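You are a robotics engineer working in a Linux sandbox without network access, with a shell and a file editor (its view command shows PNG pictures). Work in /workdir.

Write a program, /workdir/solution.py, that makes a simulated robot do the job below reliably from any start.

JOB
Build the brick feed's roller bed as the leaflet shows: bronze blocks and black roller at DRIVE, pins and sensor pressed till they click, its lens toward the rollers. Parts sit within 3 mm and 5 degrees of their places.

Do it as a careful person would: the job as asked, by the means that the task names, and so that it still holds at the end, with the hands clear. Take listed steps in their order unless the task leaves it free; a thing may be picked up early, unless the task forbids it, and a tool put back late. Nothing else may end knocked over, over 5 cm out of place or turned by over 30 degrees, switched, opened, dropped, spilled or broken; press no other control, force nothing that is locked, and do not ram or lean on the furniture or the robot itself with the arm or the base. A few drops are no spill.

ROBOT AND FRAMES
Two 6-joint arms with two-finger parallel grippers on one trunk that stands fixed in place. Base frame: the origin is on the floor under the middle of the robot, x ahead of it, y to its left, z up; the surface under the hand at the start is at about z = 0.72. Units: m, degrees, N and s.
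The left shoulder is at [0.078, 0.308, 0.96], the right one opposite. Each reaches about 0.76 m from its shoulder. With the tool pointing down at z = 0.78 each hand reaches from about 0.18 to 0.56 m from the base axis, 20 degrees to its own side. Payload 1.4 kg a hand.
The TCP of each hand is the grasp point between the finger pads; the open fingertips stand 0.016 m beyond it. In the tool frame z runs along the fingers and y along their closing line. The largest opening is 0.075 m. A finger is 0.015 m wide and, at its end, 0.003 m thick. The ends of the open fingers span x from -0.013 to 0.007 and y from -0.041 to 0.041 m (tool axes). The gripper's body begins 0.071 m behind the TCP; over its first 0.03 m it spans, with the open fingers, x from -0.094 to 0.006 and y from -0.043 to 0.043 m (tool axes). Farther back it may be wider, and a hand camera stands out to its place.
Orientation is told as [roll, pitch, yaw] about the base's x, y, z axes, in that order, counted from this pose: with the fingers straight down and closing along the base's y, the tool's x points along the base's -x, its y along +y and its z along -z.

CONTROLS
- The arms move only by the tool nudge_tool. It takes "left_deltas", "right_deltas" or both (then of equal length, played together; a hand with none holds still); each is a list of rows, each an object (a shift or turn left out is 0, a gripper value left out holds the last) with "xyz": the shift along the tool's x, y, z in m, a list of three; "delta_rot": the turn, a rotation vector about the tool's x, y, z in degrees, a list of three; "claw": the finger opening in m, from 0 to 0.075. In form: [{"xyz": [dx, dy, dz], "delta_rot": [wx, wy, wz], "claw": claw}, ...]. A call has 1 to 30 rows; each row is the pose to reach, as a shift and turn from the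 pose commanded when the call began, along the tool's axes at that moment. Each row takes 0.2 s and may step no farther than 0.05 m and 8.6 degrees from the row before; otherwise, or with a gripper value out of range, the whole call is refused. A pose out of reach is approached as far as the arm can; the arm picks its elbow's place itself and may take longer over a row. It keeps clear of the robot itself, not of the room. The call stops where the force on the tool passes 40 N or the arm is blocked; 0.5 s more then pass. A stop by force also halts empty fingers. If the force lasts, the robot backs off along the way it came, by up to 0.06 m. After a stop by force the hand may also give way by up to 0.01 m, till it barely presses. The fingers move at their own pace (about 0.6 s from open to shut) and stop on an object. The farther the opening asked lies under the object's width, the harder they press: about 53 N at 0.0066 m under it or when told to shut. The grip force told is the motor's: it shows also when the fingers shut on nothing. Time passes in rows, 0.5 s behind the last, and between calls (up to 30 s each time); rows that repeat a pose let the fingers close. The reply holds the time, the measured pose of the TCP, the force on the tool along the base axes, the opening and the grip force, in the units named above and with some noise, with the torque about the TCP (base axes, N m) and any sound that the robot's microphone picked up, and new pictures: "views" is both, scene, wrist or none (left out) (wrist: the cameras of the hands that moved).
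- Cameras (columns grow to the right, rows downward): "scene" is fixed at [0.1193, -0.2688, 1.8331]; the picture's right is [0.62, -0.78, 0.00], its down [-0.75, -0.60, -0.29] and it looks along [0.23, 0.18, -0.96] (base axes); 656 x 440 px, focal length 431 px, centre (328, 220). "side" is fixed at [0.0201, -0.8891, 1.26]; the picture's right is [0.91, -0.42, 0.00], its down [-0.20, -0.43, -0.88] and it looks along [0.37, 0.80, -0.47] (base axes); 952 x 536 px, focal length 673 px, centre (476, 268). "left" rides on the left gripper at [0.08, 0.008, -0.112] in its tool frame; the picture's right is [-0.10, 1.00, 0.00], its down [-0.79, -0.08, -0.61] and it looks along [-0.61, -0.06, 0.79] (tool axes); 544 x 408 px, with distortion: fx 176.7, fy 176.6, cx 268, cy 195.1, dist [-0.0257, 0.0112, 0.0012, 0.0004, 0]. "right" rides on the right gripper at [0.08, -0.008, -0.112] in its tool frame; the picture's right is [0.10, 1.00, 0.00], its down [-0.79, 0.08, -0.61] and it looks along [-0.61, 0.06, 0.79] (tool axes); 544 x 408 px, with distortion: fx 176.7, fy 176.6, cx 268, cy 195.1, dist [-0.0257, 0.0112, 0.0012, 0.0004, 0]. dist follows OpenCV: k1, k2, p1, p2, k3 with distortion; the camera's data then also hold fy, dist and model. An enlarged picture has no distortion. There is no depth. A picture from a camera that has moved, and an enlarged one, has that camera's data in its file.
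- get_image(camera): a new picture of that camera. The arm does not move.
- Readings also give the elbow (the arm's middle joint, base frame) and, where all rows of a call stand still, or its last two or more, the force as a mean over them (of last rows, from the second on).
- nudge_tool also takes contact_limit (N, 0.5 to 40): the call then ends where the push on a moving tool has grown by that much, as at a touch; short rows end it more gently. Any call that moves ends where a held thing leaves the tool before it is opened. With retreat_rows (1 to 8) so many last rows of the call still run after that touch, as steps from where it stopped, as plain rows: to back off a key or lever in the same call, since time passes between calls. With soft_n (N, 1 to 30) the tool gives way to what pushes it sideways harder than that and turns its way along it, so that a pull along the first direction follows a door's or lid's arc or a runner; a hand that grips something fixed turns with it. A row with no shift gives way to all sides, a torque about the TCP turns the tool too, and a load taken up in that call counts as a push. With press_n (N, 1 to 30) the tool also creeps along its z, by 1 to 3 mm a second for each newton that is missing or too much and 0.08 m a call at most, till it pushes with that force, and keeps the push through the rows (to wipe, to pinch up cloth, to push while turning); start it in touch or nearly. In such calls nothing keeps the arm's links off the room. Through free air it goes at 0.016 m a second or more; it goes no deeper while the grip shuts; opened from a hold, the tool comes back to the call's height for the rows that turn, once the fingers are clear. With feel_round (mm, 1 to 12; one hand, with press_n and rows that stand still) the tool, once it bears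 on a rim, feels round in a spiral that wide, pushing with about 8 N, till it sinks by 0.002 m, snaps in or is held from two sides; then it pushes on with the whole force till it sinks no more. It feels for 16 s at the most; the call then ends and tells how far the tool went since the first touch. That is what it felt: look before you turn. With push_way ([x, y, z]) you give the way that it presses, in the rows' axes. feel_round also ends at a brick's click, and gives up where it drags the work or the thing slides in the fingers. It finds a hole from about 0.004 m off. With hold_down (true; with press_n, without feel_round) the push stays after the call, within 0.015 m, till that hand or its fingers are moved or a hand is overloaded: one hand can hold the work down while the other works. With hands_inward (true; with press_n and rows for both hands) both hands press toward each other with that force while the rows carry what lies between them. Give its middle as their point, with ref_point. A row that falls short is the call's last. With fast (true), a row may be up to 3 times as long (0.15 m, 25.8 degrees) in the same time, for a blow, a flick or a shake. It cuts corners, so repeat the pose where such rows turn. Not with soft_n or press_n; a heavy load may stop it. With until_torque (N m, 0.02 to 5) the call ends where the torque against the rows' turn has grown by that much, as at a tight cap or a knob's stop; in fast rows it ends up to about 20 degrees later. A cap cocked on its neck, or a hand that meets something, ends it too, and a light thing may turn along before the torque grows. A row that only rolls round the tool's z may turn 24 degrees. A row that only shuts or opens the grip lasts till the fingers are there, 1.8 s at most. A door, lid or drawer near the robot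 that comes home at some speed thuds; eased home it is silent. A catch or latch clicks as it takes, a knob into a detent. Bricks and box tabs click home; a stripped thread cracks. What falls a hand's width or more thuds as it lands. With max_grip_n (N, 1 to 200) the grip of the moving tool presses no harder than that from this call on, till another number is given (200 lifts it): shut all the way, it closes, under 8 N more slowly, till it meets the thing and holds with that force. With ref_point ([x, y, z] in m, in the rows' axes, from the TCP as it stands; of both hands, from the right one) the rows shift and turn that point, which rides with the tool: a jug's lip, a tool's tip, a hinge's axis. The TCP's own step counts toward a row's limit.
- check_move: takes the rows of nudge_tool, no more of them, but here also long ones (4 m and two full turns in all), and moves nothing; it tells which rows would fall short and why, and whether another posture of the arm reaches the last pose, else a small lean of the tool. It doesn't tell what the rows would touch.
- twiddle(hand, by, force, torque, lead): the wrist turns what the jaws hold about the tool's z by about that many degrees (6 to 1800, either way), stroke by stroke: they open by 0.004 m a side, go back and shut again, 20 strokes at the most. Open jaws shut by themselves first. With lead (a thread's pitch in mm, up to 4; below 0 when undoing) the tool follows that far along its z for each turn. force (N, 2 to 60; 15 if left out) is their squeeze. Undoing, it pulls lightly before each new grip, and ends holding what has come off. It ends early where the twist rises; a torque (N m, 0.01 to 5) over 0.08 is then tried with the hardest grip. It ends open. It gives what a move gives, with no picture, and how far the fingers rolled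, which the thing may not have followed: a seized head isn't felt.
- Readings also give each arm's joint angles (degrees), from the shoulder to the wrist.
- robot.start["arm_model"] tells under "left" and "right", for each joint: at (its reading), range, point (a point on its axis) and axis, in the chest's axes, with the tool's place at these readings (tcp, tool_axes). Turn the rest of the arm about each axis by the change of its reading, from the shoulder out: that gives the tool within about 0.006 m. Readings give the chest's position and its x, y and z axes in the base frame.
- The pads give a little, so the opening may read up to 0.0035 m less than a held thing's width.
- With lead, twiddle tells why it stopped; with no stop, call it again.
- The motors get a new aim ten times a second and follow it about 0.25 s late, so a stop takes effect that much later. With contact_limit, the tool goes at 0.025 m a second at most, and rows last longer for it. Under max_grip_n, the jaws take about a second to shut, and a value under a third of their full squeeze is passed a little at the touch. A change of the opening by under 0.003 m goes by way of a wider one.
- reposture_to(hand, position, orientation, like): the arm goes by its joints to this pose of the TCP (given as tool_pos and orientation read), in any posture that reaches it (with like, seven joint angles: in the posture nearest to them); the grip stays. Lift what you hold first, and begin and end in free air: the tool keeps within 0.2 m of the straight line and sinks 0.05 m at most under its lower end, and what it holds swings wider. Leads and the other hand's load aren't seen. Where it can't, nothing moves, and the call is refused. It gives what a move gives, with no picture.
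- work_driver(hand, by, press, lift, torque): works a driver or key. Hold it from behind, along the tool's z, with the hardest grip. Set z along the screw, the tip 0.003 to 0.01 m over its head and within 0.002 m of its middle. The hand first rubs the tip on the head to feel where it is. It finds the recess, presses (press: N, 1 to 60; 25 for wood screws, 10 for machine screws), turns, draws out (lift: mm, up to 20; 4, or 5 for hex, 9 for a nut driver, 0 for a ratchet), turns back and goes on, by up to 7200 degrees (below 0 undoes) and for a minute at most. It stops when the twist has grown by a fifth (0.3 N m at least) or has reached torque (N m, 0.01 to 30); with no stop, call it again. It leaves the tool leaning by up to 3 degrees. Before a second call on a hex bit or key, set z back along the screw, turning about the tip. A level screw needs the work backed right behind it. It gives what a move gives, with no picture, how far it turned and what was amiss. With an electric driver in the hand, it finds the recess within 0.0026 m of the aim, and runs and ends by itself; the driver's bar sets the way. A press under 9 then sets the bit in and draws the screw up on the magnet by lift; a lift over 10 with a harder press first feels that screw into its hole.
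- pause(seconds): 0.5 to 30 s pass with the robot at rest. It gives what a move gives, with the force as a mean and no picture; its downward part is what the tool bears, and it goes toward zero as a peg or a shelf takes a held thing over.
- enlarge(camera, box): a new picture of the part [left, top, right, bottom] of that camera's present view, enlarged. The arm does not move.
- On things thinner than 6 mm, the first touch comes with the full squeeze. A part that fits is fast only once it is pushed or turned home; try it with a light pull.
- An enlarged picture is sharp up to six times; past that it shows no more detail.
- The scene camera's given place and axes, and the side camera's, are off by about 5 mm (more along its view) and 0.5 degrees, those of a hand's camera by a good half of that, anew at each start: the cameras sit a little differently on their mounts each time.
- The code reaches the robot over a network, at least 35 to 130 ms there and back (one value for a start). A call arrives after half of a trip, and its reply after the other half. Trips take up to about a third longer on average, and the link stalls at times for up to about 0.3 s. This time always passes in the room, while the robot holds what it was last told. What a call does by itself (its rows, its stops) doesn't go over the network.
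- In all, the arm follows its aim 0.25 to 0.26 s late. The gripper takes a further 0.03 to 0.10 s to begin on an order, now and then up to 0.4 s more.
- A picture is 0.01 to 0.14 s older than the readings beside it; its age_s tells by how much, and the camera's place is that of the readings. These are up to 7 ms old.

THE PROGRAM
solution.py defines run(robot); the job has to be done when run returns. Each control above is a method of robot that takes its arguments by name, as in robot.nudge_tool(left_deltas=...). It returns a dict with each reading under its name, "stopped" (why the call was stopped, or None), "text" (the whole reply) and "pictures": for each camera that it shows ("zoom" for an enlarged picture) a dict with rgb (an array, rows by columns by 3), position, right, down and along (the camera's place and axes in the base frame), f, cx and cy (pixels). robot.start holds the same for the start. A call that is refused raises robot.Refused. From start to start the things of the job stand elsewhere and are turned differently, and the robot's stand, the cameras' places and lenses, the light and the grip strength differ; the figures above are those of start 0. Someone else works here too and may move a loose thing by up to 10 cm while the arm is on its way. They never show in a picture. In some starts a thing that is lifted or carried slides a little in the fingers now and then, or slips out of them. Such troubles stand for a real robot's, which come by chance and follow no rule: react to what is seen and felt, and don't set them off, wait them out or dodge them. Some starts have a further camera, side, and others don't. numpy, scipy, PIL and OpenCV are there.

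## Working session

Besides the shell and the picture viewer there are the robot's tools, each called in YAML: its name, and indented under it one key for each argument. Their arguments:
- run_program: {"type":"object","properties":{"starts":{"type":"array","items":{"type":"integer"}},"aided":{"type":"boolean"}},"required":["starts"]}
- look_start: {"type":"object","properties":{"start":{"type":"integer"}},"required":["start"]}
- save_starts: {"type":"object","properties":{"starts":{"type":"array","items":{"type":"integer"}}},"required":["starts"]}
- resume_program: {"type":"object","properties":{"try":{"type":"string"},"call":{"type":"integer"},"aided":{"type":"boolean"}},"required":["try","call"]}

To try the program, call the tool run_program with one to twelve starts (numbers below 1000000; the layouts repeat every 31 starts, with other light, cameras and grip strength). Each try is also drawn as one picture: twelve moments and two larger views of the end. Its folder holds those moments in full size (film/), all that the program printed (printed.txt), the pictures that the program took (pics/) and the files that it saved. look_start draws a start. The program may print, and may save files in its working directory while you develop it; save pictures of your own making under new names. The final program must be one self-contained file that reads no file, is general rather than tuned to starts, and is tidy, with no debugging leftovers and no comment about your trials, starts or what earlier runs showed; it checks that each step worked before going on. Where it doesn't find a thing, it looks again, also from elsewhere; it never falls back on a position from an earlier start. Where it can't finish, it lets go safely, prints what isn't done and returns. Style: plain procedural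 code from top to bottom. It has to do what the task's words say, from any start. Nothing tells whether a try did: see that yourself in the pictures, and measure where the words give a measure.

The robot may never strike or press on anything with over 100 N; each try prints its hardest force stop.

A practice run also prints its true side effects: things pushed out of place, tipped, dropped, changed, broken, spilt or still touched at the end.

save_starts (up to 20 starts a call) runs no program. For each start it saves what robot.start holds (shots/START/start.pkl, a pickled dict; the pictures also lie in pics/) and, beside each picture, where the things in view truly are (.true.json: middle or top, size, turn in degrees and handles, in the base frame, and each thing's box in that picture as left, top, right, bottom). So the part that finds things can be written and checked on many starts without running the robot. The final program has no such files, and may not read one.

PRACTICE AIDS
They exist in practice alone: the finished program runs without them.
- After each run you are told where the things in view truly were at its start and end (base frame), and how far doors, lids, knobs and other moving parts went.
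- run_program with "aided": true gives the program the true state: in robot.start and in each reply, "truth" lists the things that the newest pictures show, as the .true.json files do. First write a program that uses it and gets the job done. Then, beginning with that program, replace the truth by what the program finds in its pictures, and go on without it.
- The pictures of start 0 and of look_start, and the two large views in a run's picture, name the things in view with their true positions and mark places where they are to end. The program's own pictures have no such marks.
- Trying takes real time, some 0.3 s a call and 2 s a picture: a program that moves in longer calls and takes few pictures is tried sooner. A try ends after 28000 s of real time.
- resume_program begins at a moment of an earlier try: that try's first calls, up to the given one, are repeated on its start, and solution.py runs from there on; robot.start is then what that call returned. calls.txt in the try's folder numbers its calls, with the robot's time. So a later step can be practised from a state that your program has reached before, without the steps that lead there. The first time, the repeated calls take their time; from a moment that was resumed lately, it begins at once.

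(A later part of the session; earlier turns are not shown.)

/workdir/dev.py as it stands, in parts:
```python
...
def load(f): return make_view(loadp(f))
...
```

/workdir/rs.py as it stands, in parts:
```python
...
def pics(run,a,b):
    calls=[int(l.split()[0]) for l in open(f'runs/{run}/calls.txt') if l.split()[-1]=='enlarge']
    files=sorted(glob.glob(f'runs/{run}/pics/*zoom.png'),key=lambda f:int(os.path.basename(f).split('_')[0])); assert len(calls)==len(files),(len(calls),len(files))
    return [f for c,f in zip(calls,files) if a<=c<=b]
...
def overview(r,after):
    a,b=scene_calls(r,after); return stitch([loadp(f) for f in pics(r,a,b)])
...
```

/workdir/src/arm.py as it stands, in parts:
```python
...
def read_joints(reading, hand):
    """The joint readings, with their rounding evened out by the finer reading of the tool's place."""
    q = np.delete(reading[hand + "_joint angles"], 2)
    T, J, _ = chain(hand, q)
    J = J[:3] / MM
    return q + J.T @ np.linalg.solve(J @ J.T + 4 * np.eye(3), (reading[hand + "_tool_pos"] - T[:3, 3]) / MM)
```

run_program:
  starts: [0,1,5,9,10,15,16,18]

```text
start 0: the program ran to its end; ended at 2827 s after 743 calls; force stops 0; side effects: none; picture: runs/019_start0/film.png
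truly, at the start (base frame, m): bronze bearing block middle [0.24, 0.061, 0.733], turned -116.0 degrees; bronze bearing block middle [0.237, -0.058, 0.733], turned -6.0 degrees; nylon bearing block middle [0.423, 0.152, 0.733], turned 148.0 degrees; nylon bearing block middle [0.468, 0.108, 0.733], turned -89.0 degrees; nylon bearing block middle [0.626, 0.165, 0.733], turned 20.0 degrees; nylon bearing block middle [0.542, 0.14, 0.733], turned -119.0 degrees; nylon bearing block middle [0.582, 0.13, 0.733], turned 90.0 degrees; nylon bearing block middle [0.746, 0.074, 0.733], turned -31.0 degrees; drive roller middle [0.41, -0.431, 0.74], turned 180.0 degrees; steel roller middle [0.477, -0.425, 0.74], turned 180.0 degrees; steel roller middle [0.543, -0.425, 0.74], turned 180.0 degrees; steel roller middle [0.61, -0.425, 0.74], turned 180.0 degrees; keeper bar middle [0.528, 0.055, 0.733], turned 1.0 degrees; keeper bar middle [0.51, 0.009, 0.733], turned 0.0 degrees; lock pin middle [0.318, 0.028, 0.728], turned 123.0 degrees; lock pin middle [0.299, -0.035, 0.728], turned 86.0 degrees
truly, at the end (base frame, m): bronze bearing block middle [0.45, -0.07, 0.763], turned -90.0 degrees; bronze bearing block middle [0.59, -0.07, 0.763], turned -90.0 degrees; nylon bearing block middle [0.59, -0.13, 0.763], turned 90.0 degrees; nylon bearing block middle [0.59, -0.19, 0.763], turned -90.0 degrees; nylon bearing block middle [0.45, -0.19, 0.763], turned 90.0 degrees; nylon bearing block middle [0.662, -0.149, 0.733], turned 161.0 degrees; nylon bearing block middle [0.45, -0.131, 0.763], turned 90.0 degrees; nylon bearing block middle [0.826, 0.093, 0.733], turned -33.0 degrees; drive roller middle [0.41, -0.431, 0.74], turned 180.0 degrees; steel roller middle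 [0.477, -0.425, 0.74], turned 180.0 degrees; steel roller middle [0.543, -0.425, 0.74], turned 180.0 degrees; steel roller middle [0.61, -0.425, 0.74], turned 180.0 degrees; keeper bar middle [0.528, 0.055, 0.733], turned 1.0 degrees; keeper bar middle [0.51, 0.009, 0.733], turned 0.0 degrees; lock pin middle [0.318, 0.028, 0.728], turned 123.0 degrees; lock pin middle [0.299, -0.035, 0.728], turned 86.0 degrees
Trying again: practice drop
Trying again: practice drop
Trying again: practice drop
Trying again: a nylon block is missing
Trying again: a nylon block is missing
Trying again: a nylon block can't be reached
Trying again: a nylon block is missing
Trying again: a nylon block is missing
Trying again: a nylon block is missing
Trying again: a nylon block can't be reached
Trying again: a nylon block is missing
Trying again: a nylon block can't be reached
Trying again: a nylon block is missing
Trying again: a nylon block is missing
Trying again: a nylon block is missing
Trying again: a nylon block is missing
Not done: 2 x nylon block, 1 x drive roller, 3 x steel roller, 2 x bar, 4 x pin, 1 x sensor

start 1: the program ran to its end; ended at 3268 s after 1669 calls; force stops 0; side effects: none; picture: runs/019_start1/film.png
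truly, at the start (base frame, m): bronze bearing block middle [0.32, 0.269, 0.733], turned -133.0 degrees; bronze bearing block middle [0.379, 0.286, 0.733], turned 64.0 degrees; nylon bearing block middle [0.446, 0.321, 0.733], turned -122.0 degrees; nylon bearing block middle [0.48, 0.247, 0.733], turned -108.0 degrees; nylon bearing block middle [0.644, 0.335, 0.733], turned -79.0 degrees; nylon bearing block middle [0.501, 0.307, 0.733], turned 72.0 degrees; nylon bearing block middle [0.705, 0.319, 0.733], turned -13.0 degrees; nylon bearing block middle [0.768, 0.25, 0.733], turned 100.0 degrees; drive roller middle [0.41, -0.281, 0.74], turned 180.0 degrees; steel roller middle [0.477, -0.275, 0.74], turned 180.0 degrees; steel roller middle [0.543, -0.275, 0.74], turned 180.0 degrees; steel roller middle [0.61, -0.275, 0.74], turned 180.0 degrees; keeper bar middle [0.51, 0.205, 0.733], turned 0.0 degrees; keeper bar middle [0.51, 0.159, 0.733], turned 0.0 degrees; lock pin middle [0.293, 0.056, 0.728], turned 120.0 degrees; lock pin middle [0.419, 0.011, 0.728], turned 25.0 degrees
truly, at the end (base frame, m): bronze bearing block middle [0.59, 0.08, 0.763], turned -90.0 degrees; bronze bearing block middle [0.45, 0.08, 0.763], turned -90.0 degrees; nylon bearing block middle [0.45, -0.101, 0.763], turned 90.0 degrees; nylon bearing block middle [0.45, 0.02, 0.763], turned 90.0 degrees; nylon bearing block middle [0.59, 0.02, 0.763], turned -90.0 degrees; nylon bearing block middle [0.45, -0.04, 0.763], turned -90.0 degrees; nylon bearing block middle [0.59, -0.04, 0.763], turned -90.0 degrees; nylon bearing block middle [0.59, -0.1, 0.763], turned -92.0 degrees; drive roller middle [0.526, 0.08, 0.767], turned -90.0 degrees; steel roller middle [0.52,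 -0.04, 0.767], turned 90.0 degrees; steel roller middle [0.518, -0.086, 0.781], turned -101.0 degrees; steel roller middle [0.521, 0.02, 0.767], turned 90.0 degrees; keeper bar middle [0.51, 0.205, 0.733], turned 0.0 degrees; keeper bar middle [0.51, 0.159, 0.733], turned 0.0 degrees; lock pin middle [0.293, 0.056, 0.728], turned 120.0 degrees; lock pin middle [0.419, 0.011, 0.728], turned 25.0 degrees
Trying again: practice drop
Trying again: practice drop
Trying again: practice drop
Trying again: practice drop
Trying again: practice drop
Trying again: practice drop
Trying again: practice drop
Trying again: practice drop
Trying again: practice drop
Trying again: practice drop
Trying again: practice drop
Not done: 1 x steel roller, 2 x bar, 4 x pin, 1 x sensor

start 5: the program ran to its end; ended at 2036 s after 868 calls; force stops 0; side effects: none; picture: runs/019_start5/film.png
truly, at the start (base frame, m): bronze bearing block middle [0.37, 0.114, 0.733], turned 22.0 degrees; bronze bearing block middle [0.363, 0.031, 0.733], turned -136.0 degrees; nylon bearing block middle [0.446, 0.146, 0.733], turned 26.0 degrees; nylon bearing block middle [0.497, 0.121, 0.733], turned 91.0 degrees; nylon bearing block middle [0.541, 0.154, 0.733], turned -93.0 degrees; nylon bearing block middle [0.601, 0.115, 0.733], turned -23.0 degrees; nylon bearing block middle [0.714, 0.228, 0.733], turned 130.0 degrees; nylon bearing block middle [0.553, 0.105, 0.733], turned -67.0 degrees; drive roller middle [0.46, -0.431, 0.74], turned 180.0 degrees; steel roller middle [0.527, -0.425, 0.74], turned 180.0 degrees; steel roller middle [0.593, -0.425, 0.74], turned 180.0 degrees; steel roller middle [0.66, -0.425, 0.74], turned 180.0 degrees; keeper bar middle [0.56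, 0.055, 0.733], turned 0.0 degrees; keeper bar middle [0.541, 0.006, 0.733], turned -2.0 degrees; lock pin middle [0.352, -0.081, 0.728], turned -52.0 degrees; lock pin middle [0.342, -0.113, 0.728], turned 89.0 degrees
truly, at the end (base frame, m): bronze bearing block middle [0.64, -0.07, 0.763], turned -89.0 degrees; bronze bearing block middle [0.5, -0.07, 0.763], turned -92.0 degrees; nylon bearing block middle [0.5, -0.13, 0.763], turned 90.0 degrees; nylon bearing block middle [0.5, -0.19, 0.763], turned 90.0 degrees; nylon bearing block middle [0.64, -0.25, 0.763], turned -90.0 degrees; nylon bearing block middle [0.5, -0.25, 0.763], turned 90.0 degrees; nylon bearing block middle [0.64, -0.19, 0.763], turned 90.0 degrees; nylon bearing block middle [0.64, -0.13, 0.763], turned -90.0 degrees; drive roller middle [0.576, -0.091, 0.778], turned -103.0 degrees; steel roller middle [0.527, -0.425, 0.74], turned 180.0 degrees; steel roller middle [0.593, -0.425, 0.74], turned 180.0 degrees; steel roller middle [0.66, -0.425, 0.74], turned 180.0 degrees; keeper bar middle [0.56, 0.055, 0.733], turned 0.0 degrees; keeper bar middle [0.541, 0.006, 0.733], turned -2.0 degrees; lock pin middle [0.352, -0.081, 0.728], turned -52.0 degrees; lock pin middle [0.342, -0.113, 0.728], turned 89.0 degrees
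Trying again: practice drop
Trying again: practice drop
Not done: 1 x drive roller, 3 x steel roller, 2 x bar, 4 x pin, 1 x sensor

start 9: the program ran to its end; ended at 944 s after 468 calls; force stops 0; side effects: none; picture: runs/019_start9/film.png
truly, at the start (base frame, m): bronze bearing block middle [0.346, 0.271, 0.733], turned -79.0 degrees; bronze bearing block middle [0.302, 0.217, 0.733], turned -165.0 degrees; nylon bearing block middle [0.572, 0.36, 0.733], turned 46.0 degrees; nylon bearing block middle [0.486, 0.309, 0.733], turned -93.0 degrees; nylon bearing block middle [0.652, 0.256, 0.733], turned -121.0 degrees; nylon bearing block middle [0.554, 0.257, 0.733], turned -85.0 degrees; nylon bearing block middle [0.675, 0.346, 0.733], turned 85.0 degrees; nylon bearing block middle [0.559, 0.307, 0.733], turned -78.0 degrees; drive roller middle [0.41, -0.281, 0.74], turned 180.0 degrees; steel roller middle [0.477, -0.275, 0.74], turned 180.0 degrees; steel roller middle [0.543, -0.275, 0.74], turned 180.0 degrees; steel roller middle [0.61, -0.275, 0.74], turned 180.0 degrees; keeper bar middle [0.51, 0.205, 0.733], turned 0.0 degrees; keeper bar middle [0.51, 0.159, 0.733], turned 0.0 degrees; lock pin middle [0.294, 0.131, 0.728], turned 143.0 degrees; lock pin middle [0.278, 0.005, 0.728], turned 139.0 degrees
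truly, at the end (base frame, m): bronze bearing block middle [0.59, 0.08, 0.763], turned -90.0 degrees; bronze bearing block middle [0.45, 0.08, 0.763], turned 88.0 degrees; nylon bearing block middle [0.45, -0.04, 0.763], turned -90.0 degrees; nylon bearing block middle [0.45, 0.02, 0.763], turned -90.0 degrees; nylon bearing block middle [0.59, -0.04, 0.763], turned -91.0 degrees; nylon bearing block middle [0.59, 0.02, 0.763], turned -91.0 degrees; nylon bearing block middle [0.59, -0.101, 0.763], turned 90.0 degrees; nylon bearing block middle [0.45, -0.1, 0.763], turned -89.0 degrees; drive roller middle [0.527, 0.059, 0.778], turned -104.0 degrees; steel roller middle [0.477, -0.275, 0.74], turned 180.0 degrees; steel roller middle [0.544, -0.279, 0.74], turned -180.0 degrees; steel roller middle [0.61, -0.275, 0.74], turned 180.0 degrees; keeper bar middle [0.51, 0.205, 0.733], turned 0.0 degrees; keeper bar middle [0.51, 0.159, 0.733], turned 0.0 degrees; lock pin middle [0.294, 0.131, 0.728], turned 143.0 degrees; lock pin middle [0.278, 0.005, 0.728], turned 139.0 degrees
Trying again: practice drop
Trying again: practice drop
Trying again: a drive roller can't be reached
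Trying again: a drive roller can't be reached
Trying again: a drive roller can't be reached
Trying again: a drive roller can't be reached
Trying again: a drive roller can't be reached
Trying again: a drive roller can't be reached
Trying again: a drive roller can't be reached
Trying again: a drive roller can't be reached
Trying again: a drive roller can't be reached
Not done: 1 x drive roller, 3 x steel roller, 2 x bar, 4 x pin, 1 x sensor

start 10: the program ran to its end; ended at 542 s after 194 calls; force stops 0; side effects: none; picture: runs/019_start10/film.png
truly, at the start (base frame, m): bronze bearing block middle [0.233, 0.185, 0.733], turned -33.0 degrees; bronze bearing block middle [0.224, 0.016, 0.733], turned -116.0 degrees; nylon bearing block middle [0.366, 0.229, 0.733], turned -124.0 degrees; nylon bearing block middle [0.462, 0.224, 0.733], turned 36.0 degrees; nylon bearing block middle [0.544, 0.272, 0.733], turned -105.0 degrees; nylon bearing block middle [0.528, 0.208, 0.733], turned -100.0 degrees; nylon bearing block middle [0.643, 0.26, 0.733], turned -115.0 degrees; nylon bearing block middle [0.574, 0.226, 0.733], turned 22.0 degrees; drive roller middle [0.41, -0.331, 0.74], turned 180.0 degrees; steel roller middle [0.477, -0.325, 0.74], turned 180.0 degrees; steel roller middle [0.543, -0.325, 0.74], turned 180.0 degrees; steel roller middle [0.61, -0.325, 0.74], turned 180.0 degrees; keeper bar middle [0.507, 0.157, 0.733], turned 0.0 degrees; keeper bar middle [0.496, 0.101, 0.733], turned -1.0 degrees; lock pin middle [0.339, 0.169, 0.728], turned 156.0 degrees; lock pin middle [0.332, -0.001, 0.728], turned -153.0 degrees
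truly, at the end (base frame, m): bronze bearing block middle [0.59, 0.03, 0.763], turned -90.0 degrees; bronze bearing block middle [0.532, -0.145, 0.739], turned -178.0 degrees; nylon bearing block middle [0.366, 0.229, 0.733], turned -124.0 degrees; nylon bearing block middle [0.462, 0.224, 0.733], turned 36.0 degrees; nylon bearing block middle [0.544, 0.272, 0.733], turned -105.0 degrees; nylon bearing block middle [0.528, 0.208, 0.733], turned -100.0 degrees; nylon bearing block middle [0.643, 0.26, 0.733], turned -115.0 degrees; nylon bearing block middle [0.574, 0.226, 0.733], turned 22.0 degrees; drive roller middle [0.41, -0.331, 0.74], turned 180.0 degrees; steel roller middle [0.477, -0.325, 0.74], turned 180.0 degrees; steel roller middle [0.543, -0.325, 0.74], turned 180.0 degrees; steel roller middle [0.61, -0.325, 0.74], turned 180.0 degrees; keeper bar middle [0.507, 0.157, 0.733], turned 0.0 degrees; keeper bar middle [0.496, 0.101, 0.733], turned -1.0 degrees; lock pin middle [0.339, 0.169, 0.728], turned 156.0 degrees; lock pin middle [0.332, -0.001, 0.728], turned -153.0 degrees
Trying again: practice drop
Not done: 2 x bronze block, 6 x nylon block, 1 x drive roller, 3 x steel roller, 2 x bar, 4 x pin, 1 x sensor

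start 15: the program ran to its end; ended at 1651 s after 447 calls; force stops 0; side effects: none; picture: runs/019_start15/film.png
truly, at the start (base frame, m): bronze bearing block middle [0.225, 0.147, 0.733], turned 141.0 degrees; bronze bearing block middle [0.354, 0.223, 0.733], turned 12.0 degrees; nylon bearing block middle [0.573, 0.214, 0.733], turned -103.0 degrees; nylon bearing block middle [0.44, 0.206, 0.733], turned -78.0 degrees; nylon bearing block middle [0.65, 0.33, 0.733], turned -94.0 degrees; nylon bearing block middle [0.529, 0.199, 0.733], turned -84.0 degrees; nylon bearing block middle [0.588, 0.271, 0.733], turned -94.0 degrees; nylon bearing block middle [0.654, 0.235, 0.733], turned -109.0 degrees; drive roller middle [0.411, -0.331, 0.74], turned -180.0 degrees; steel roller middle [0.478, -0.325, 0.74], turned 180.0 degrees; steel roller middle [0.543, -0.325, 0.74], turned -180.0 degrees; steel roller middle [0.61, -0.325, 0.74], turned -180.0 degrees; keeper bar middle [0.516, 0.154, 0.733], turned -2.0 degrees; keeper bar middle [0.51, 0.109, 0.733], turned 0.0 degrees; lock pin middle [0.233, -0.001, 0.728], turned 57.0 degrees; lock pin middle [0.428, 0.057, 0.728], turned -149.0 degrees
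truly, at the end (base frame, m): bronze bearing block middle [0.137, 0.116, 0.733], turned 148.0 degrees; bronze bearing block middle [0.45, 0.03, 0.763], turned -90.0 degrees; nylon bearing block middle [0.573, 0.214, 0.733], turned -103.0 degrees; nylon bearing block middle [0.44, 0.206, 0.733], turned -78.0 degrees; nylon bearing block middle [0.65, 0.33, 0.733], turned -94.0 degrees; nylon bearing block middle [0.529, 0.199, 0.733], turned -84.0 degrees; nylon bearing block middle [0.588, 0.271, 0.733], turned -94.0 degrees; nylon bearing block middle [0.654, 0.235, 0.733], turned -109.0 degrees; drive roller middle [0.411, -0.331, 0.74], turned -180.0 degrees; steel roller middle [0.478, -0.325, 0.74], turned 180.0 degrees; steel roller middle [0.543, -0.325, 0.74], turned -180.0 degrees; steel roller middle [0.61, -0.325, 0.74], turned -180.0 degrees; keeper bar middle [0.516, 0.154, 0.733], turned -2.0 degrees; keeper bar middle [0.51, 0.109, 0.733], turned 0.0 degrees; lock pin middle [0.233, -0.001, 0.728], turned 57.0 degrees; lock pin middle [0.428, 0.057, 0.728], turned -149.0 degrees
Trying again: a bronze block is not where it was
Trying again: a bronze block is missing
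Trying again: a bronze block is missing
Trying again: a bronze block is missing
Trying again: a bronze block is missing
Trying again: a bronze block can't be reached
Trying again: a bronze block is missing
Trying again: a bronze block is missing
Trying again: a bronze block is missing
Trying again: a bronze block is missing
Trying again: a bronze block is missing
Trying again: a bronze block is missing
Not done: 1 x bronze block, 6 x nylon block, 1 x drive roller, 3 x steel roller, 2 x bar, 4 x pin, 1 x sensor

start 16: the program ran to its end; ended at 1769 s after 818 calls; force stops 0; side effects: none; picture: runs/019_start16/film.png
truly, at the start (base frame, m): bronze bearing block middle [0.347, 0.078, 0.733], turned -76.0 degrees; bronze bearing block middle [0.396, 0.062, 0.733], turned -102.0 degrees; nylon bearing block middle [0.473, 0.11, 0.733], turned 100.0 degrees; nylon bearing block middle [0.601, 0.057, 0.733], turned 84.0 degrees; nylon bearing block middle [0.634, 0.117, 0.733], turned 68.0 degrees; nylon bearing block middle [0.54, 0.108, 0.733], turned -37.0 degrees; nylon bearing block middle [0.579, 0.234, 0.733], turned -167.0 degrees; nylon bearing block middle [0.697, -0.028, 0.733], turned 75.0 degrees; drive roller middle [0.41, -0.481, 0.74], turned 180.0 degrees; steel roller middle [0.477, -0.475, 0.74], turned 180.0 degrees; steel roller middle [0.543, -0.475, 0.74], turned 180.0 degrees; steel roller middle [0.61, -0.475, 0.74], turned 180.0 degrees; keeper bar middle [0.51, 0.005, 0.733], turned 0.0 degrees; keeper bar middle [0.51, -0.041, 0.733], turned 0.0 degrees; lock pin middle [0.3, -0.186, 0.728], turned -147.0 degrees; lock pin middle [0.347, -0.179, 0.728], turned 19.0 degrees
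truly, at the end (base frame, m): bronze bearing block middle [0.45, -0.12, 0.763], turned -90.0 degrees; bronze bearing block middle [0.59, -0.12, 0.763], turned -90.0 degrees; nylon bearing block middle [0.59, -0.18, 0.763], turned 90.0 degrees; nylon bearing block middle [0.45, -0.181, 0.763], turned 90.0 degrees; nylon bearing block middle [0.45, -0.24, 0.763], turned 90.0 degrees; nylon bearing block middle [0.59, -0.24, 0.763], turned -90.0 degrees; nylon bearing block middle [0.59, -0.3, 0.763], turned 90.0 degrees; nylon bearing block middle [0.45, -0.3, 0.763], turned -90.0 degrees; drive roller middle [0.525, -0.121, 0.767], turned -90.0 degrees; steel roller middle [0.519, -0.181, 0.767], turned 90.0 degrees; steel roller middle [0.519, -0.24, 0.767], turned -90.0 degrees; steel roller middle [0.519, -0.3, 0.767], turned -90.0 degrees; keeper bar middle [0.59, -0.21, 0.781], turned 90.0 degrees; keeper bar middle [0.45, -0.21, 0.781], turned 90.0 degrees; lock pin middle [0.45, -0.088, 0.786], turned -31.0 degrees; lock pin middle [0.59, -0.088, 0.785], turned 59.0 degrees
Trying again: a nylon block is not where it was
Trying again: practice drop
Trying again: stopped in row 8 (right hand): the held thing left the tool; the commanded pose is now the measured one
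Trying again: stopped in row 6 (right hand): the held thing left the tool; the commanded pose is now the measured one
Trying again: the fingers missed a pin
The roller bed is built.

start 18: the program ran to its end; ended at 2048 s after 966 calls; force stops 0; side effects: none; picture: runs/019_start18/film.png
truly, at the start (base frame, m): bronze bearing block middle [0.341, 0.284, 0.733], turned -133.0 degrees; bronze bearing block middle [0.277, 0.171, 0.733], turned -75.0 degrees; nylon bearing block middle [0.401, 0.277, 0.733], turned -92.0 degrees; nylon bearing block middle [0.459, 0.27, 0.733], turned -84.0 degrees; nylon bearing block middle [0.588, 0.285, 0.733], turned -18.0 degrees; nylon bearing block middle [0.516, 0.297, 0.733], turned -73.0 degrees; nylon bearing block middle [0.617, 0.345, 0.733], turned -161.0 degrees; nylon bearing block middle [0.677, 0.231, 0.733], turned -125.0 degrees; drive roller middle [0.411, -0.281, 0.74], turned -180.0 degrees; steel roller middle [0.478, -0.275, 0.74], turned 180.0 degrees; steel roller middle [0.543, -0.275, 0.74], turned -180.0 degrees; steel roller middle [0.61, -0.275, 0.74], turned -180.0 degrees; keeper bar middle [0.498, 0.204, 0.733], turned -1.0 degrees; keeper bar middle [0.515, 0.162, 0.733], turned 0.0 degrees; lock pin middle [0.298, 0.012, 0.728], turned -158.0 degrees; lock pin middle [0.344, 0.102, 0.728], turned 179.0 degrees
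truly, at the end (base frame, m): bronze bearing block middle [0.45, 0.08, 0.763], turned 88.0 degrees; bronze bearing block middle [0.59, 0.08, 0.763], turned 90.0 degrees; nylon bearing block middle [0.45, -0.04, 0.763], turned -90.0 degrees; nylon bearing block middle [0.45, -0.1, 0.763], turned -90.0 degrees; nylon bearing block middle [0.59, -0.04, 0.763], turned 90.0 degrees; nylon bearing block middle [0.45, 0.02, 0.763], turned -90.0 degrees; nylon bearing block middle [0.59, -0.1, 0.763], turned 90.0 degrees; nylon bearing block middle [0.59, 0.02, 0.763], turned -91.0 degrees; drive roller middle [0.528, 0.059, 0.778], turned -104.0 degrees; steel roller middle [0.478, -0.275, 0.74], turned 180.0 degrees; steel roller middle [0.543, -0.275, 0.74], turned -180.0 degrees; steel roller middle [0.61, -0.275, 0.74], turned -180.0 degrees; keeper bar middle [0.498, 0.204, 0.733], turned -1.0 degrees; keeper bar middle [0.515, 0.162, 0.733], turned 0.0 degrees; lock pin middle [0.298, 0.012, 0.728], turned -158.0 degrees; lock pin middle [0.344, 0.102, 0.728], turned 179.0 degrees
Trying again: practice drop
Trying again: practice drop
Not done: 1 x drive roller, 3 x steel roller, 2 x bar, 4 x pin, 1 x sensor
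```

```bash
cd /workdir; for s in 0 15; do echo == $s; grep -E "plan|DROP|MISHAP|DRAG|TAKE|BUILT" runs/019_start$s/log.txt | cut -c1-150 | head -64 | tail -42; done; echo; grep -B6 -A8 "not where it was" runs/019_start16/log.txt runs/018_start7/log.txt | cut -d: -f2- | cut -c1-170
```

```text
== 0
204 plan nylon block 0 0.56 [581.4 122.8 732.8]
207 TAKE left 0.58 lean 50.57 cant 0.27 open 46.40 q [ 22.1  54.5  95.3 -13.4 107.    9.7]
231 BUILT nylon block
231 plan nylon block 0 0.61 [552.  -57.7 739.8]
234 plan nylon block 0 1.16 [553.5 -57.1 737.5]
239 TAKE right 1.06 lean 35.37 cant -0.03 open 39.90 q [26.7 51.4 87.1  3.1 87.  -3.2]
249 DROP nylon block [ 54.4  37.4  97.2  -0.5  -1.4 109.3]
252 MISHAP practice drop
266 plan nylon block 0 inf [ 535.7 -126.4  736. ]
266 plan nylon block 1 inf [ 535.7 -126.4  736. ]
266 plan nylon block 2 2.80 [ 535.7 -126.4  736. ]
268 TAKE right 2.90 lean 20.41 cant 0.28 open 42.50 q [ 22.5  56.1  74.4  31.8 102.5  42.4]
283 plan nylon block 0 1.75 [348.6  91.6 729.2]
283 plan nylon block 1 1.69 [348.6  91.6 729.2]
287 TAKE left 1.64 lean 25.69 cant 0.37 open 46.40 q [20.3 62.3 75.7 64.1 70.5 42.6]
315 BUILT nylon block
315 plan nylon block 0 inf [744.8  66.6 732.7]
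315 plan nylon block 1 inf [744.8  66.6 732.7]
315 plan nylon block 2 9.24 [744.8  66.6 732.7]
315 DRAG left 20.57 lean 65.00 step [-33.8   9.1   0. ] q [ 18.5  86.3  36.9  -3.1  79.5 -53.8]
360 MISHAP a nylon block is missing
392 MISHAP a nylon block is missing
422 plan nylon block 0 inf [ 694.9 -367.6  728.8]
422 plan nylon block 1 inf [ 694.9 -367.6  728.8]
422 plan nylon block 2 inf [ 694.9 -367.6  728.8]
422 MISHAP a nylon block can't be reached
454 MISHAP a nylon block is missing
486 MISHAP a nylon block is missing
518 MISHAP a nylon block is missing
548 plan nylon block 0 inf [ 695.2 -367.7  728.8]
548 plan nylon block 1 inf [ 695.2 -367.7  728.8]
548 plan nylon block 2 inf [ 695.2 -367.7  728.8]
548 MISHAP a nylon block can't be reached
580 MISHAP a nylon block is missing
610 plan nylon block 0 inf [ 695.5 -367.2  728.9]
610 plan nylon block 1 inf [ 695.5 -367.2  728.9]
610 plan nylon block 2 inf [ 695.5 -367.2  728.9]
610 MISHAP a nylon block can't be reached
642 MISHAP a nylon block is missing
674 MISHAP a nylon block is missing
706 MISHAP a nylon block is missing
738 MISHAP a nylon block is missing
== 15
21 plan bronze block 0 0.27 [376.5 224.2 732.5]
31 TAKE left 0.29 lean 9.79 cant -0.09 open 34.90 q [ 13.5  27.1 129.5  12.1  94.   27.1]
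55 BUILT bronze block
55 plan bronze block 0 0.68 [248.3 147.2 732.5]
58 MISHAP a bronze block is not where it was
101 MISHAP a bronze block is missing
136 MISHAP a bronze block is missing
171 MISHAP a bronze block is missing
206 MISHAP a bronze block is missing
232 plan bronze block 0 inf [421.2 353.  732.6]
232 plan bronze block 1 inf [421.2 353.  732.6]
232 plan bronze block 2 inf [421.2 353.  732.6]
232 MISHAP a bronze block can't be reached
267 MISHAP a bronze block is missing
302 MISHAP a bronze block is missing
337 MISHAP a bronze block is missing
372 MISHAP a bronze block is missing
407 MISHAP a bronze block is missing
442 MISHAP a bronze block is missing

runs/019_start16/log.txt-132 plan nylon block 0 0.73 [592.4  45.3 732.8]
runs/019_start16/log.txt-136   see frame 0.90 [ 4.3 15.8 -2.9 -1.   2.   1.5]
runs/019_start16/log.txt-138   see frame 0.92 [-3.1 -4.9  0.4 -0.5  0.4 -0.2]
runs/019_start16/log.txt-140   see frame 0.32 [-0.   4.2 -2.2  0.1  0.4  0.1]
runs/019_start16/log.txt-142   see frame 0.91 [ 0.9  0.8  0.4 -0.1  0.   0.1]
runs/019_start16/log.txt-144   see block 0.11 [ -1.7 -20.2   6.5  -1.6  -0.7 -12.9]
145 MISHAP a nylon block is not where it was
 200} F [ 0.1 -0.1  0.1] w 52.10 g 0.00  
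 30} F [ 0.7 -0.2 -1.4] w 52.10 g 0.10  
runs/019_start16/log.txt-160 plan nylon block 0 0.69 [580.2  97.  732.8]
runs/019_start16/log.txt-163   see block 0.92 [-0.5  0.5  0.8 -0.4  0.1 -0.5]
runs/019_start16/log.txt-163 TAKE left 0.71 lean 55.55 cant 0.02 open 46.40 q [ 22.9  53.6 102.3 -29.6 103.2  11.8]
runs/019_start16/log.txt-165   see block 0.90 [ 0.2  0.7 -0.5  0.   0.1  0.1]
runs/019_start16/log.txt-168 grasp miss [ 0.7 -0.4  1.2 -0.  -0.   0.1]
 40} F [-1.   0.5  0.4] w 29.20 g 34.30  
--
runs/018_start7/log.txt-109 gap 0.66 False
runs/018_start7/log.txt-109 gap 0.66 False
runs/018_start7/log.txt-109 BUILT nylon block
runs/018_start7/log.txt-109 checkpoint
runs/018_start7/log.txt-109 plan nylon block 0 0.27 [354.   76.9 732.9]
runs/018_start7/log.txt-111   see block 0.00 [ 0.  0. -0. -0. -0.  0.]
112 MISHAP a nylon block is not where it was
 200} F [0.7 0.8 0. ] w 40.60 g 0.10  
 30} F [ 0.2  0.9 -0.2] w 40.60 g 0.10  
runs/018_start7/log.txt-130 plan nylon block 0 0.31 [428.3  78.6 732.8]
runs/018_start7/log.txt-133   see block 0.94 [-2.1  1.1  0.5  1.4 -0.  -0.3]
runs/018_start7/log.txt-133 TAKE right 0.33 lean 21.09 cant 0.40 open 34.90 q [45.6 58.5 70.3 30.3 92.1  2.9]
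runs/018_start7/log.txt-135   see block 0.90 [-0.5  0.4 -0.3 -0.2  0.4 -0.1]
runs/018_start7/log.txt-139 grasp miss [-0.6 -0.1  1.1 -0.2  0.1 -0.1]
 40} F [-0.6  1.   1.1] w 17.70 g 36.80  
```

```bash
cd /workdir; export OMP_NUM_THREADS=1; awk '$1>=315 && $1<=324' runs/019_start0/log.txt | cut -c1-170; awk '$1>=55 && $1<=58' runs/019_start15/log.txt | cut -c1-170; grep "plan" runs/019_start16/log.txt | head -14 | cut -c1-100;  grep "plan" runs/018_start7/log.txt | head -12| cut -c1-100; cat > /tmp/a.py <<'E'
exec(open('rs.py').read())
ims=[cv2.imread(f) for f in pics('019_start0',316,321)[:2]+pics('019_start15',56,58)[:2]]
v=overview('019_start15',58); v2=overview('019_start0',362)
cv2.imwrite('/tmp/m.png',np.vstack([np.hstack([cv2.resize(i,(400,300)) for i in ims]),np.hstack([cv2.resize(x['rgb'][:,:,::-1],(800,560),interpolation=cv2.INTER_AREA) for x in (v2,v)])]))
E
python3 /tmp/a.py
```

```text
315   see block 0.97 [-0.4  0.3 -0.6  0.1 -0.4  0.1]
315   see block 0.97 [  1.1   1.1 -20.3   0.5   3.4  -0.4]
315 seat [-0.4  0.3  0.4  0.1 -0.4  0.1]
315 gap 0.56 False
315 gap 0.56 False
315 BUILT nylon block
315 checkpoint
315 plan nylon block 0 inf [744.8  66.6 732.7]
315 plan nylon block 1 inf [744.8  66.6 732.7]
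315 plan nylon block 2 9.24 [744.8  66.6 732.7]
315 DRAG left 20.57 lean 65.00 step [-33.8   9.1   0. ] q [ 18.5  86.3  36.9  -3.1  79.5 -53.8]
318   see block 0.80 [ 7.3  0.1 -4.1 -0.2 -0.1  0.4]
320   see block 0.86 [ 6.6 -0.6 -2.2 -0.1  0.2  0.3]
55   see block 0.89 [-0.3 -0.9 -2.9  0.7  0.2  0.1]
55   see block 0.90 [ -1.1  -0.3 -12.6   0.4   2.1   0.5]
55 seat [-0.3 -0.9 -1.9  0.7  0.2  0.1]
55 gap 1.05 False
55 gap 1.05 False
55 BUILT bronze block
55 checkpoint
55 plan bronze block 0 0.68 [248.3 147.2 732.5]
57   see block 0.00 [-0.  0.  0. -0.  0. -0.]
58 MISHAP a bronze block is not where it was
17 plan bronze block 0 0.26 [338.8  67.2 732.5]
52 plan bronze block 0 0.42 [387.8  51.  732.4]
79 plan nylon block 0 0.51 [465.2  99.1 732.9]
105 plan nylon block 0 0.61 [531.7  97.1 732.8]
132 plan nylon block 0 0.73 [592.4  45.3 732.8]
160 plan nylon block 0 0.69 [580.2  97.  732.8]
189 plan nylon block 0 1.90 [571.  222.4 732.8]
189 plan nylon block 1 1.32 [571.  222.4 732.8]
205 plan nylon block 0 0.26 [349.5  50.4 732.8]
233 plan nylon block 0 2.47 [626.1 105.3 732.7]
233 plan nylon block 1 1.40 [626.1 105.3 732.7]
255 plan nylon block 0 0.26 [349.5  49.9 732.8]
287 plan nylon block 0 3.85 [687.9 -39.5 732.9]
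287 plan nylon block 1 3.58 [687.9 -39.5 732.9]
20 plan bronze block 0 0.26 [302.7  67.6 732.4]
52 plan bronze block 0 0.48 [247.1  33.2 732.4]
79 plan nylon block 0 0.26 [338.1  17.1 732.8]
109 plan nylon block 0 0.27 [354.   76.9 732.9]
130 plan nylon block 0 0.31 [428.3  78.6 732.8]
163 plan nylon block 0 0.37 [417.9 136.3 732.8]
193 plan nylon block 0 0.47 [613.1 167.3 732.8]
233 plan nylon block 0 0.58 [493.6 133.3 732.7]
269 plan nylon block 0 0.80 [600.7  70.6 732.8]
295 plan drive roller 0 0.23 [ 409.7 -466.1  739.1]
320 plan steel roller 0 0.21 [ 476.6 -466.3  739.9]
348 plan steel roller 0 0.27 [ 542.5 -466.7  739.7]
```

View /tmp/m.png

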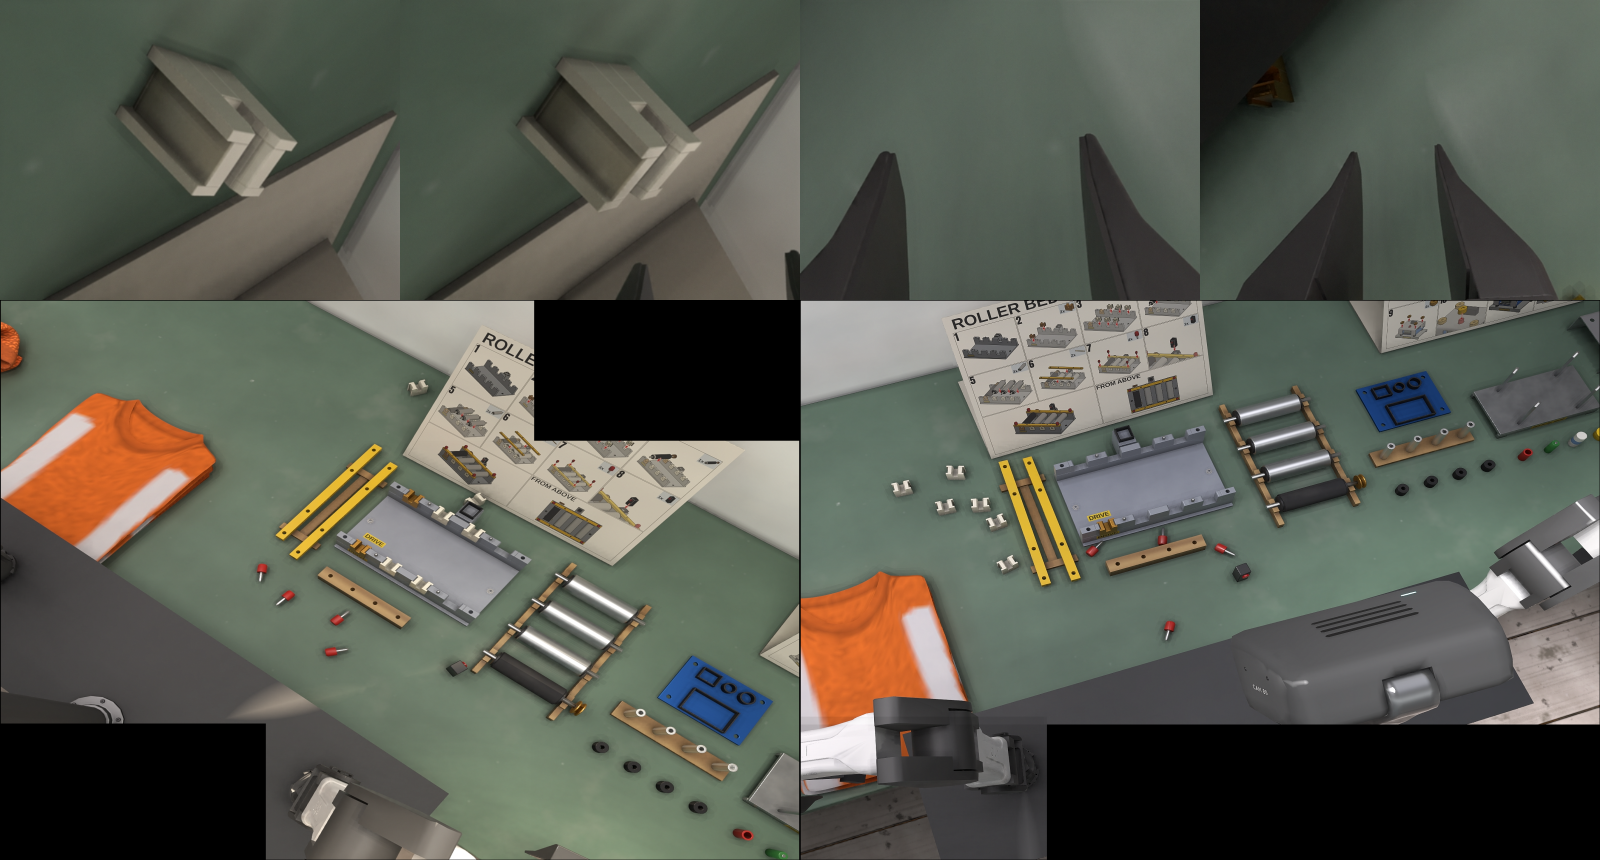

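```bash
cd /workdir; export OMP_NUM_THREADS=1; awk '$1>=320 && $1<=345' runs/019_start0/log.txt | cut -c1-170; sed -n 316,330p runs/019_start0/calls.txt; cat > /tmp/a.py <<'E'
exec(open('rs.py').read())
r='019_start0'
raw,seen,F=pickle.load(open(f'runs/{r}/raw.pkl','rb'))
for c,name,k,rep,aims in raw:
    if 315<c<328: print(c,name,rep['left_tool_pos'],rep['left_orientation'],rep['left_width'],rep['left_force'],rep['time'])
for c,n,v,T,sp,o,out in seen:
    if 316<c<326: print(c,n,T[:3,3],out[0][:3,3],out[2],v['T'][:3,3])
fs=sorted(glob.glob(f'runs/{r}/film/*.png')); ims=[cv2.imread(f) for f in fs]
c=[cv2.putText(cv2.resize(i[0:200,200:400],None,fx=1.6,fy=1.6,interpolation=cv2.INTER_CUBIC),f.split('/')[-1],(3,14),0,.5,(0,255,255)) for i,f in zip(ims,fs)]
cv2.imwrite('/tmp/m.png',np.vstack([np.hstack(c[:4]),np.hstack(c[4:8])]))
E
python3 /tmp/a.py
```

```text
320   see block 0.86 [ 6.6 -0.6 -2.2 -0.1  0.2  0.3]
327 drag from [-14.3   5.  -18.3] [-1.6 -0.1  0.4]
329 drag to [-45.7  12.7 -25.2] [ 2.8 -1.5 -1.4]
343 checkpoint
316 659.8 s nudge_tool
317 660.8 s nudge_tool
318 660.8 s enlarge
319 665.2 s nudge_tool
320 665.2 s enlarge
321 668.2 s nudge_tool
322 669.6 s nudge_tool
323 671.3 s nudge_tool
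324 672.9 s nudge_tool
325 674.2 s nudge_tool
326 675.3 s nudge_tool
327 676.9 s nudge_tool
328 683.5 s nudge_tool
329 685.2 s nudge_tool
330 688.4 s nudge_tool
316 nudge_tool [0.7416, 0.0777, 0.7989] [51.4, -35.6, -95.4] 0.0302 [-3.8, 0.3, 0.9] 659.8
317 nudge_tool [0.744, 0.0769, 0.796] [52.6, -35.8, -96.1] 0.0302 [-2.4, 0.8, 0.6] 660.8
319 nudge_tool [0.7509, 0.0774, 0.7637] [51.9, -35.2, -96.1] 0.0302 [1.1, -0.9, 1.1] 665.2
321 nudge_tool [0.7448, 0.0818, 0.7238] [48.9, -34.7, -94.2] 0.0002 [-0.2, -0.9, -1.0] 668.2
322 nudge_tool [0.7645, 0.0737, 0.7866] [56.9, -36.0, -98.9] 0.0002 [1.4, 0.0, -0.7] 669.6
323 nudge_tool [0.7468, 0.0799, 0.7291] [49.7, -34.9, -94.6] 0.0002 [-1.6, 1.2, 0.3] 671.3
324 nudge_tool [0.7585, 0.076, 0.7659] [54.1, -35.7, -97.2] 0.0002 [1.6, -1.2, -2.3] 672.9
325 nudge_tool [0.7512, 0.0777, 0.7431] [51.7, -35.4, -95.9] 0.0002 [-3.0, 1.1, 1.2] 674.2
326 nudge_tool [0.7527, 0.0778, 0.7473] [52.2, -35.3, -95.9] 0.0002 [1.9, -1.0, -1.1] 675.3
327 nudge_tool [0.7445, 0.0802, 0.7268] [48.9, -35.0, -94.3] 0.0002 [-1.6, -0.1, 0.4] 676.9
318 block [0.74 0.07 0.73] [0.75 0.07 0.73] 0.8040345821325648 [0.66 0.18 0.81]
320 block [0.75 0.07 0.73] [0.76 0.06 0.73] 0.863768115942029 [0.66 0.18 0.78]
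```

View /tmp/m.png

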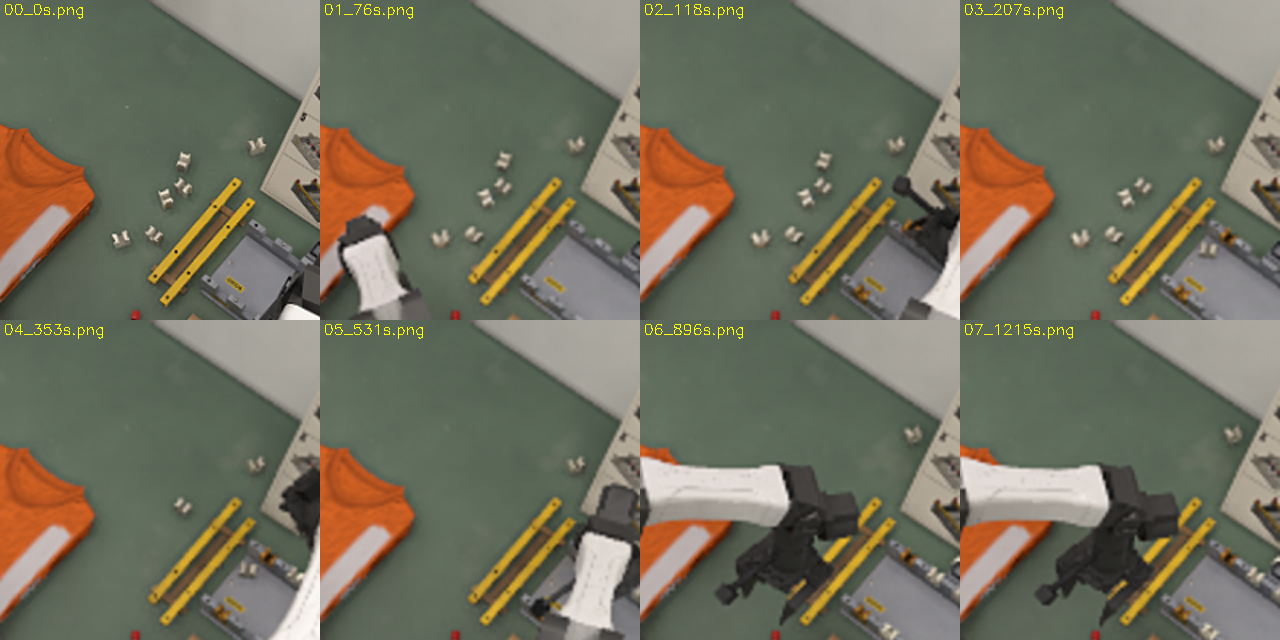

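```bash
cd /workdir; export OMP_NUM_THREADS=1; cat > /tmp/a.py <<'E'
exec(open('rs.py').read())
for r,a,b in (('018_start11',255,266),('019_start0',315,331)):
  raw,seen,F=pickle.load(open(f'runs/{r}/raw.pkl','rb'))
  for c,name,k,rep,aims in raw:
    if a<c<b:
        print(c,name[:5],len(k.get('left_deltas',[])),len(k.get('right_deltas',[])),np.array(rep['left_tool_pos'])*1000,read_joints(rep,'left'),'aim0',aims['left'][0],'droop',aims['left'][1], rep['left_force'])
E
python3 /tmp/a.py
```

```text
256 nudge 0 30 [102.5 543.6 991.8] [-80.1    3.92  97.81  77.99  90.    -0.  ] aim0 [-80.02   4.01  97.78  78.02  90.04   0.05] droop [-0.02  0.01 -0.22  0.02  0.04  0.05] [0.8, 0.0, 0.8]
257 nudge 0 1 [102.5 543.6 991.8] [-80.1    3.92  97.81  77.99  90.    -0.  ] aim0 [-80.02   4.01  97.78  78.02  90.04   0.05] droop [-0.02  0.01 -0.22  0.02  0.04  0.05] [0.3, -0.3, 0.2]
258 nudge 30 0 [743.4 299.4 830.7] [ -0.58  66.63  52.16   6.26  78.9  -34.6 ] aim0 [-80.02   4.01  97.78  78.02  90.04   0.05] droop [-0.02  0.01 -0.22  0.02  0.04  0.05] [-3.6, -0.1, 0.6]
259 nudge 6 0 [762.2 193.8 819. ] [  7.93  72.99  47.19  -1.4   77.89 -38.2 ] aim0 [ -0.41  67.85  50.81   6.32  78.47 -34.96] droop [-0.02  0.01 -0.22  0.02  0.04  0.05] [-0.5, -0.7, -0.5]
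262 repos 0 0 [764.8 194.6 823.8] [  7.84  72.95  46.68  -1.53  77.89 -38.2 ] aim0 [  7.94  73.69  46.05  -1.12  77.61 -38.43] droop [-0.02  0.01 -0.84  0.05  0.04  0.04] [-2.8, 0.0, 0.2]
263 nudge 2 0 [764.7 193.9 825.6] [  7.9   72.81  46.54  -1.27  77.9  -38.2 ] aim0 [  7.91  73.    46.35  -1.35  77.93 -38.16] droop [-0.02  0.01 -0.84  0.05  0.04  0.04] [-2.3, -0.1, 0.8]
264 nudge 11 0 [767.  194.4 863.3] [  7.83  69.77  44.4    3.31  77.89 -38.3 ] aim0 [  7.91  73.    46.35  -1.35  77.93 -38.16] droop [-0.02  0.01 -0.84  0.05  0.04  0.04] [-1.5, 0.2, -0.2]
265 repos 0 0 [767.3 194.5 862.8] [  7.8   69.86  44.37   3.19  77.8  -38.3 ] aim0 [  7.88  68.45  44.03   3.74  77.94 -38.16] droop [-0.02 -0.15 -0.46  0.12  0.04  0.04] [-1.6, 1.2, 0.0]
316 nudge 30 0 [741.6  77.7 798.9] [ 18.5   78.08  41.21   1.71  79.8  -53.6 ] aim0 [ 62.48  67.14  53.54  13.73 146.17  31.75] droop [-0.03 -0.12 -0.35  0.18  0.15  0.08] [-3.8, 0.3, 0.9]
317 nudge 2 0 [744.   76.9 796. ] [ 18.5   78.85  41.1    0.09  79.8  -53.6 ] aim0 [ 18.46  78.61  41.32   0.43  79.63 -53.72] droop [-0.03 -0.12 -0.35  0.18  0.15  0.08] [-2.4, 0.8, 0.6]
319 nudge 15 0 [750.9  77.4 763.7] [ 18.24  88.18  28.77   3.88  79.51 -54.3 ] aim0 [ 18.46  79.85  40.86  -0.47  79.63 -53.72] droop [-0.03 -0.07 -0.14 -0.07  0.15  0.08] [1.1, -0.9, 1.1]
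321 nudge 9 0 [744.8  81.8 723.8] [ 18.06  95.64  20.59   7.17  79.51 -54.31] aim0 [ 18.04  89.23  28.43   3.38  79.21 -54.55] droop [-0.03 -0.03 -0.09 -0.4   0.11  0.05] [-0.2, -0.9, -1.0]
322 nudge 4 0 [764.5  73.7 786.6] [ 18.18  90.75  21.53   4.41  79.5  -54.3 ] aim0 [ 17.97  94.    21.     5.91  79.51 -54.06] droop [-0.03 -1.34  0.31 -0.95  0.11  0.05] [1.4, 0.0, -0.7]
323 nudge 5 0 [746.8  79.9 729.1] [ 18.15  95.52  20.21   6.9   79.49 -54.2 ] aim0 [ 18.18  91.19  21.31   4.66  79.56 -54.12] droop [-0.03  0.06  0.08 -0.23  0.11  0.05] [-1.6, 1.2, 0.3]
324 nudge 5 0 [758.5  76.  765.9] [ 18.18  92.54  20.72   5.71  79.6  -54.2 ] aim0 [ 18.13  94.63  21.08   5.84  79.56 -54.13] droop [-0.03 -0.93  0.57 -0.76  0.11  0.05] [1.6, -1.2, -2.3]
325 nudge 4 0 [751.2  77.7 743.1] [ 18.16  93.11  23.28   4.47  79.31 -54.11] aim0 [ 18.16  91.56  21.57   4.84  79.58 -54.21] droop [-0.03 -0.44  0.57 -0.7   0.11  0.05] [-3.0, 1.1, 1.2]
326 nudge 2 0 [752.7  77.8 747.3] [ 18.23  93.14  22.52   4.91  79.79 -54.2 ] aim0 [ 18.14  94.1   21.87   5.34  79.27 -54.24] droop [-0.03 -0.24 -0.57  0.64  0.11  0.05] [1.9, -1.0, -1.1]
327 nudge 5 0 [744.5  80.2 726.8] [ 18.13  94.67  21.98   6.59  79.29 -54.  ] aim0 [ 18.17  93.86  21.     6.26  79.97 -54.4 ] droop [-0.03 -0.24 -0.9   0.88 -0.05  0.05] [-1.6, -0.1, 0.4]
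328 nudge 30 0 [718.6  86.7 719.5] [ 18.3   82.58  47.98  -5.71  79.4  -53.6 ] aim0 [ 18.13  95.58  21.     7.51  79.02 -53.7 ] droop [-0.03 -0.24 -0.9   0.88 -0.05  0.05] [2.4, -0.6, -1.9]
329 nudge 6 0 [712.   87.9 720.2] [ 18.37  80.43  52.22  -7.49  79.41 -53.6 ] aim0 [ 18.53  81.67  48.18  -5.81  79.75 -53.37] droop [-0.03 -0.24 -0.9   0.88 -0.05  0.05] [2.8, -1.5, -1.4]
330 nudge 13 0 [714.8  87.5 767.8] [ 18.33  73.8   54.72  -3.88  79.39 -53.6 ] aim0 [ 18.59  79.35  52.71  -8.03  79.88 -53.32] droop [-0.03 -0.24 -0.9   0.88 -0.05  0.05] [3.2, -0.5, -0.8]
```

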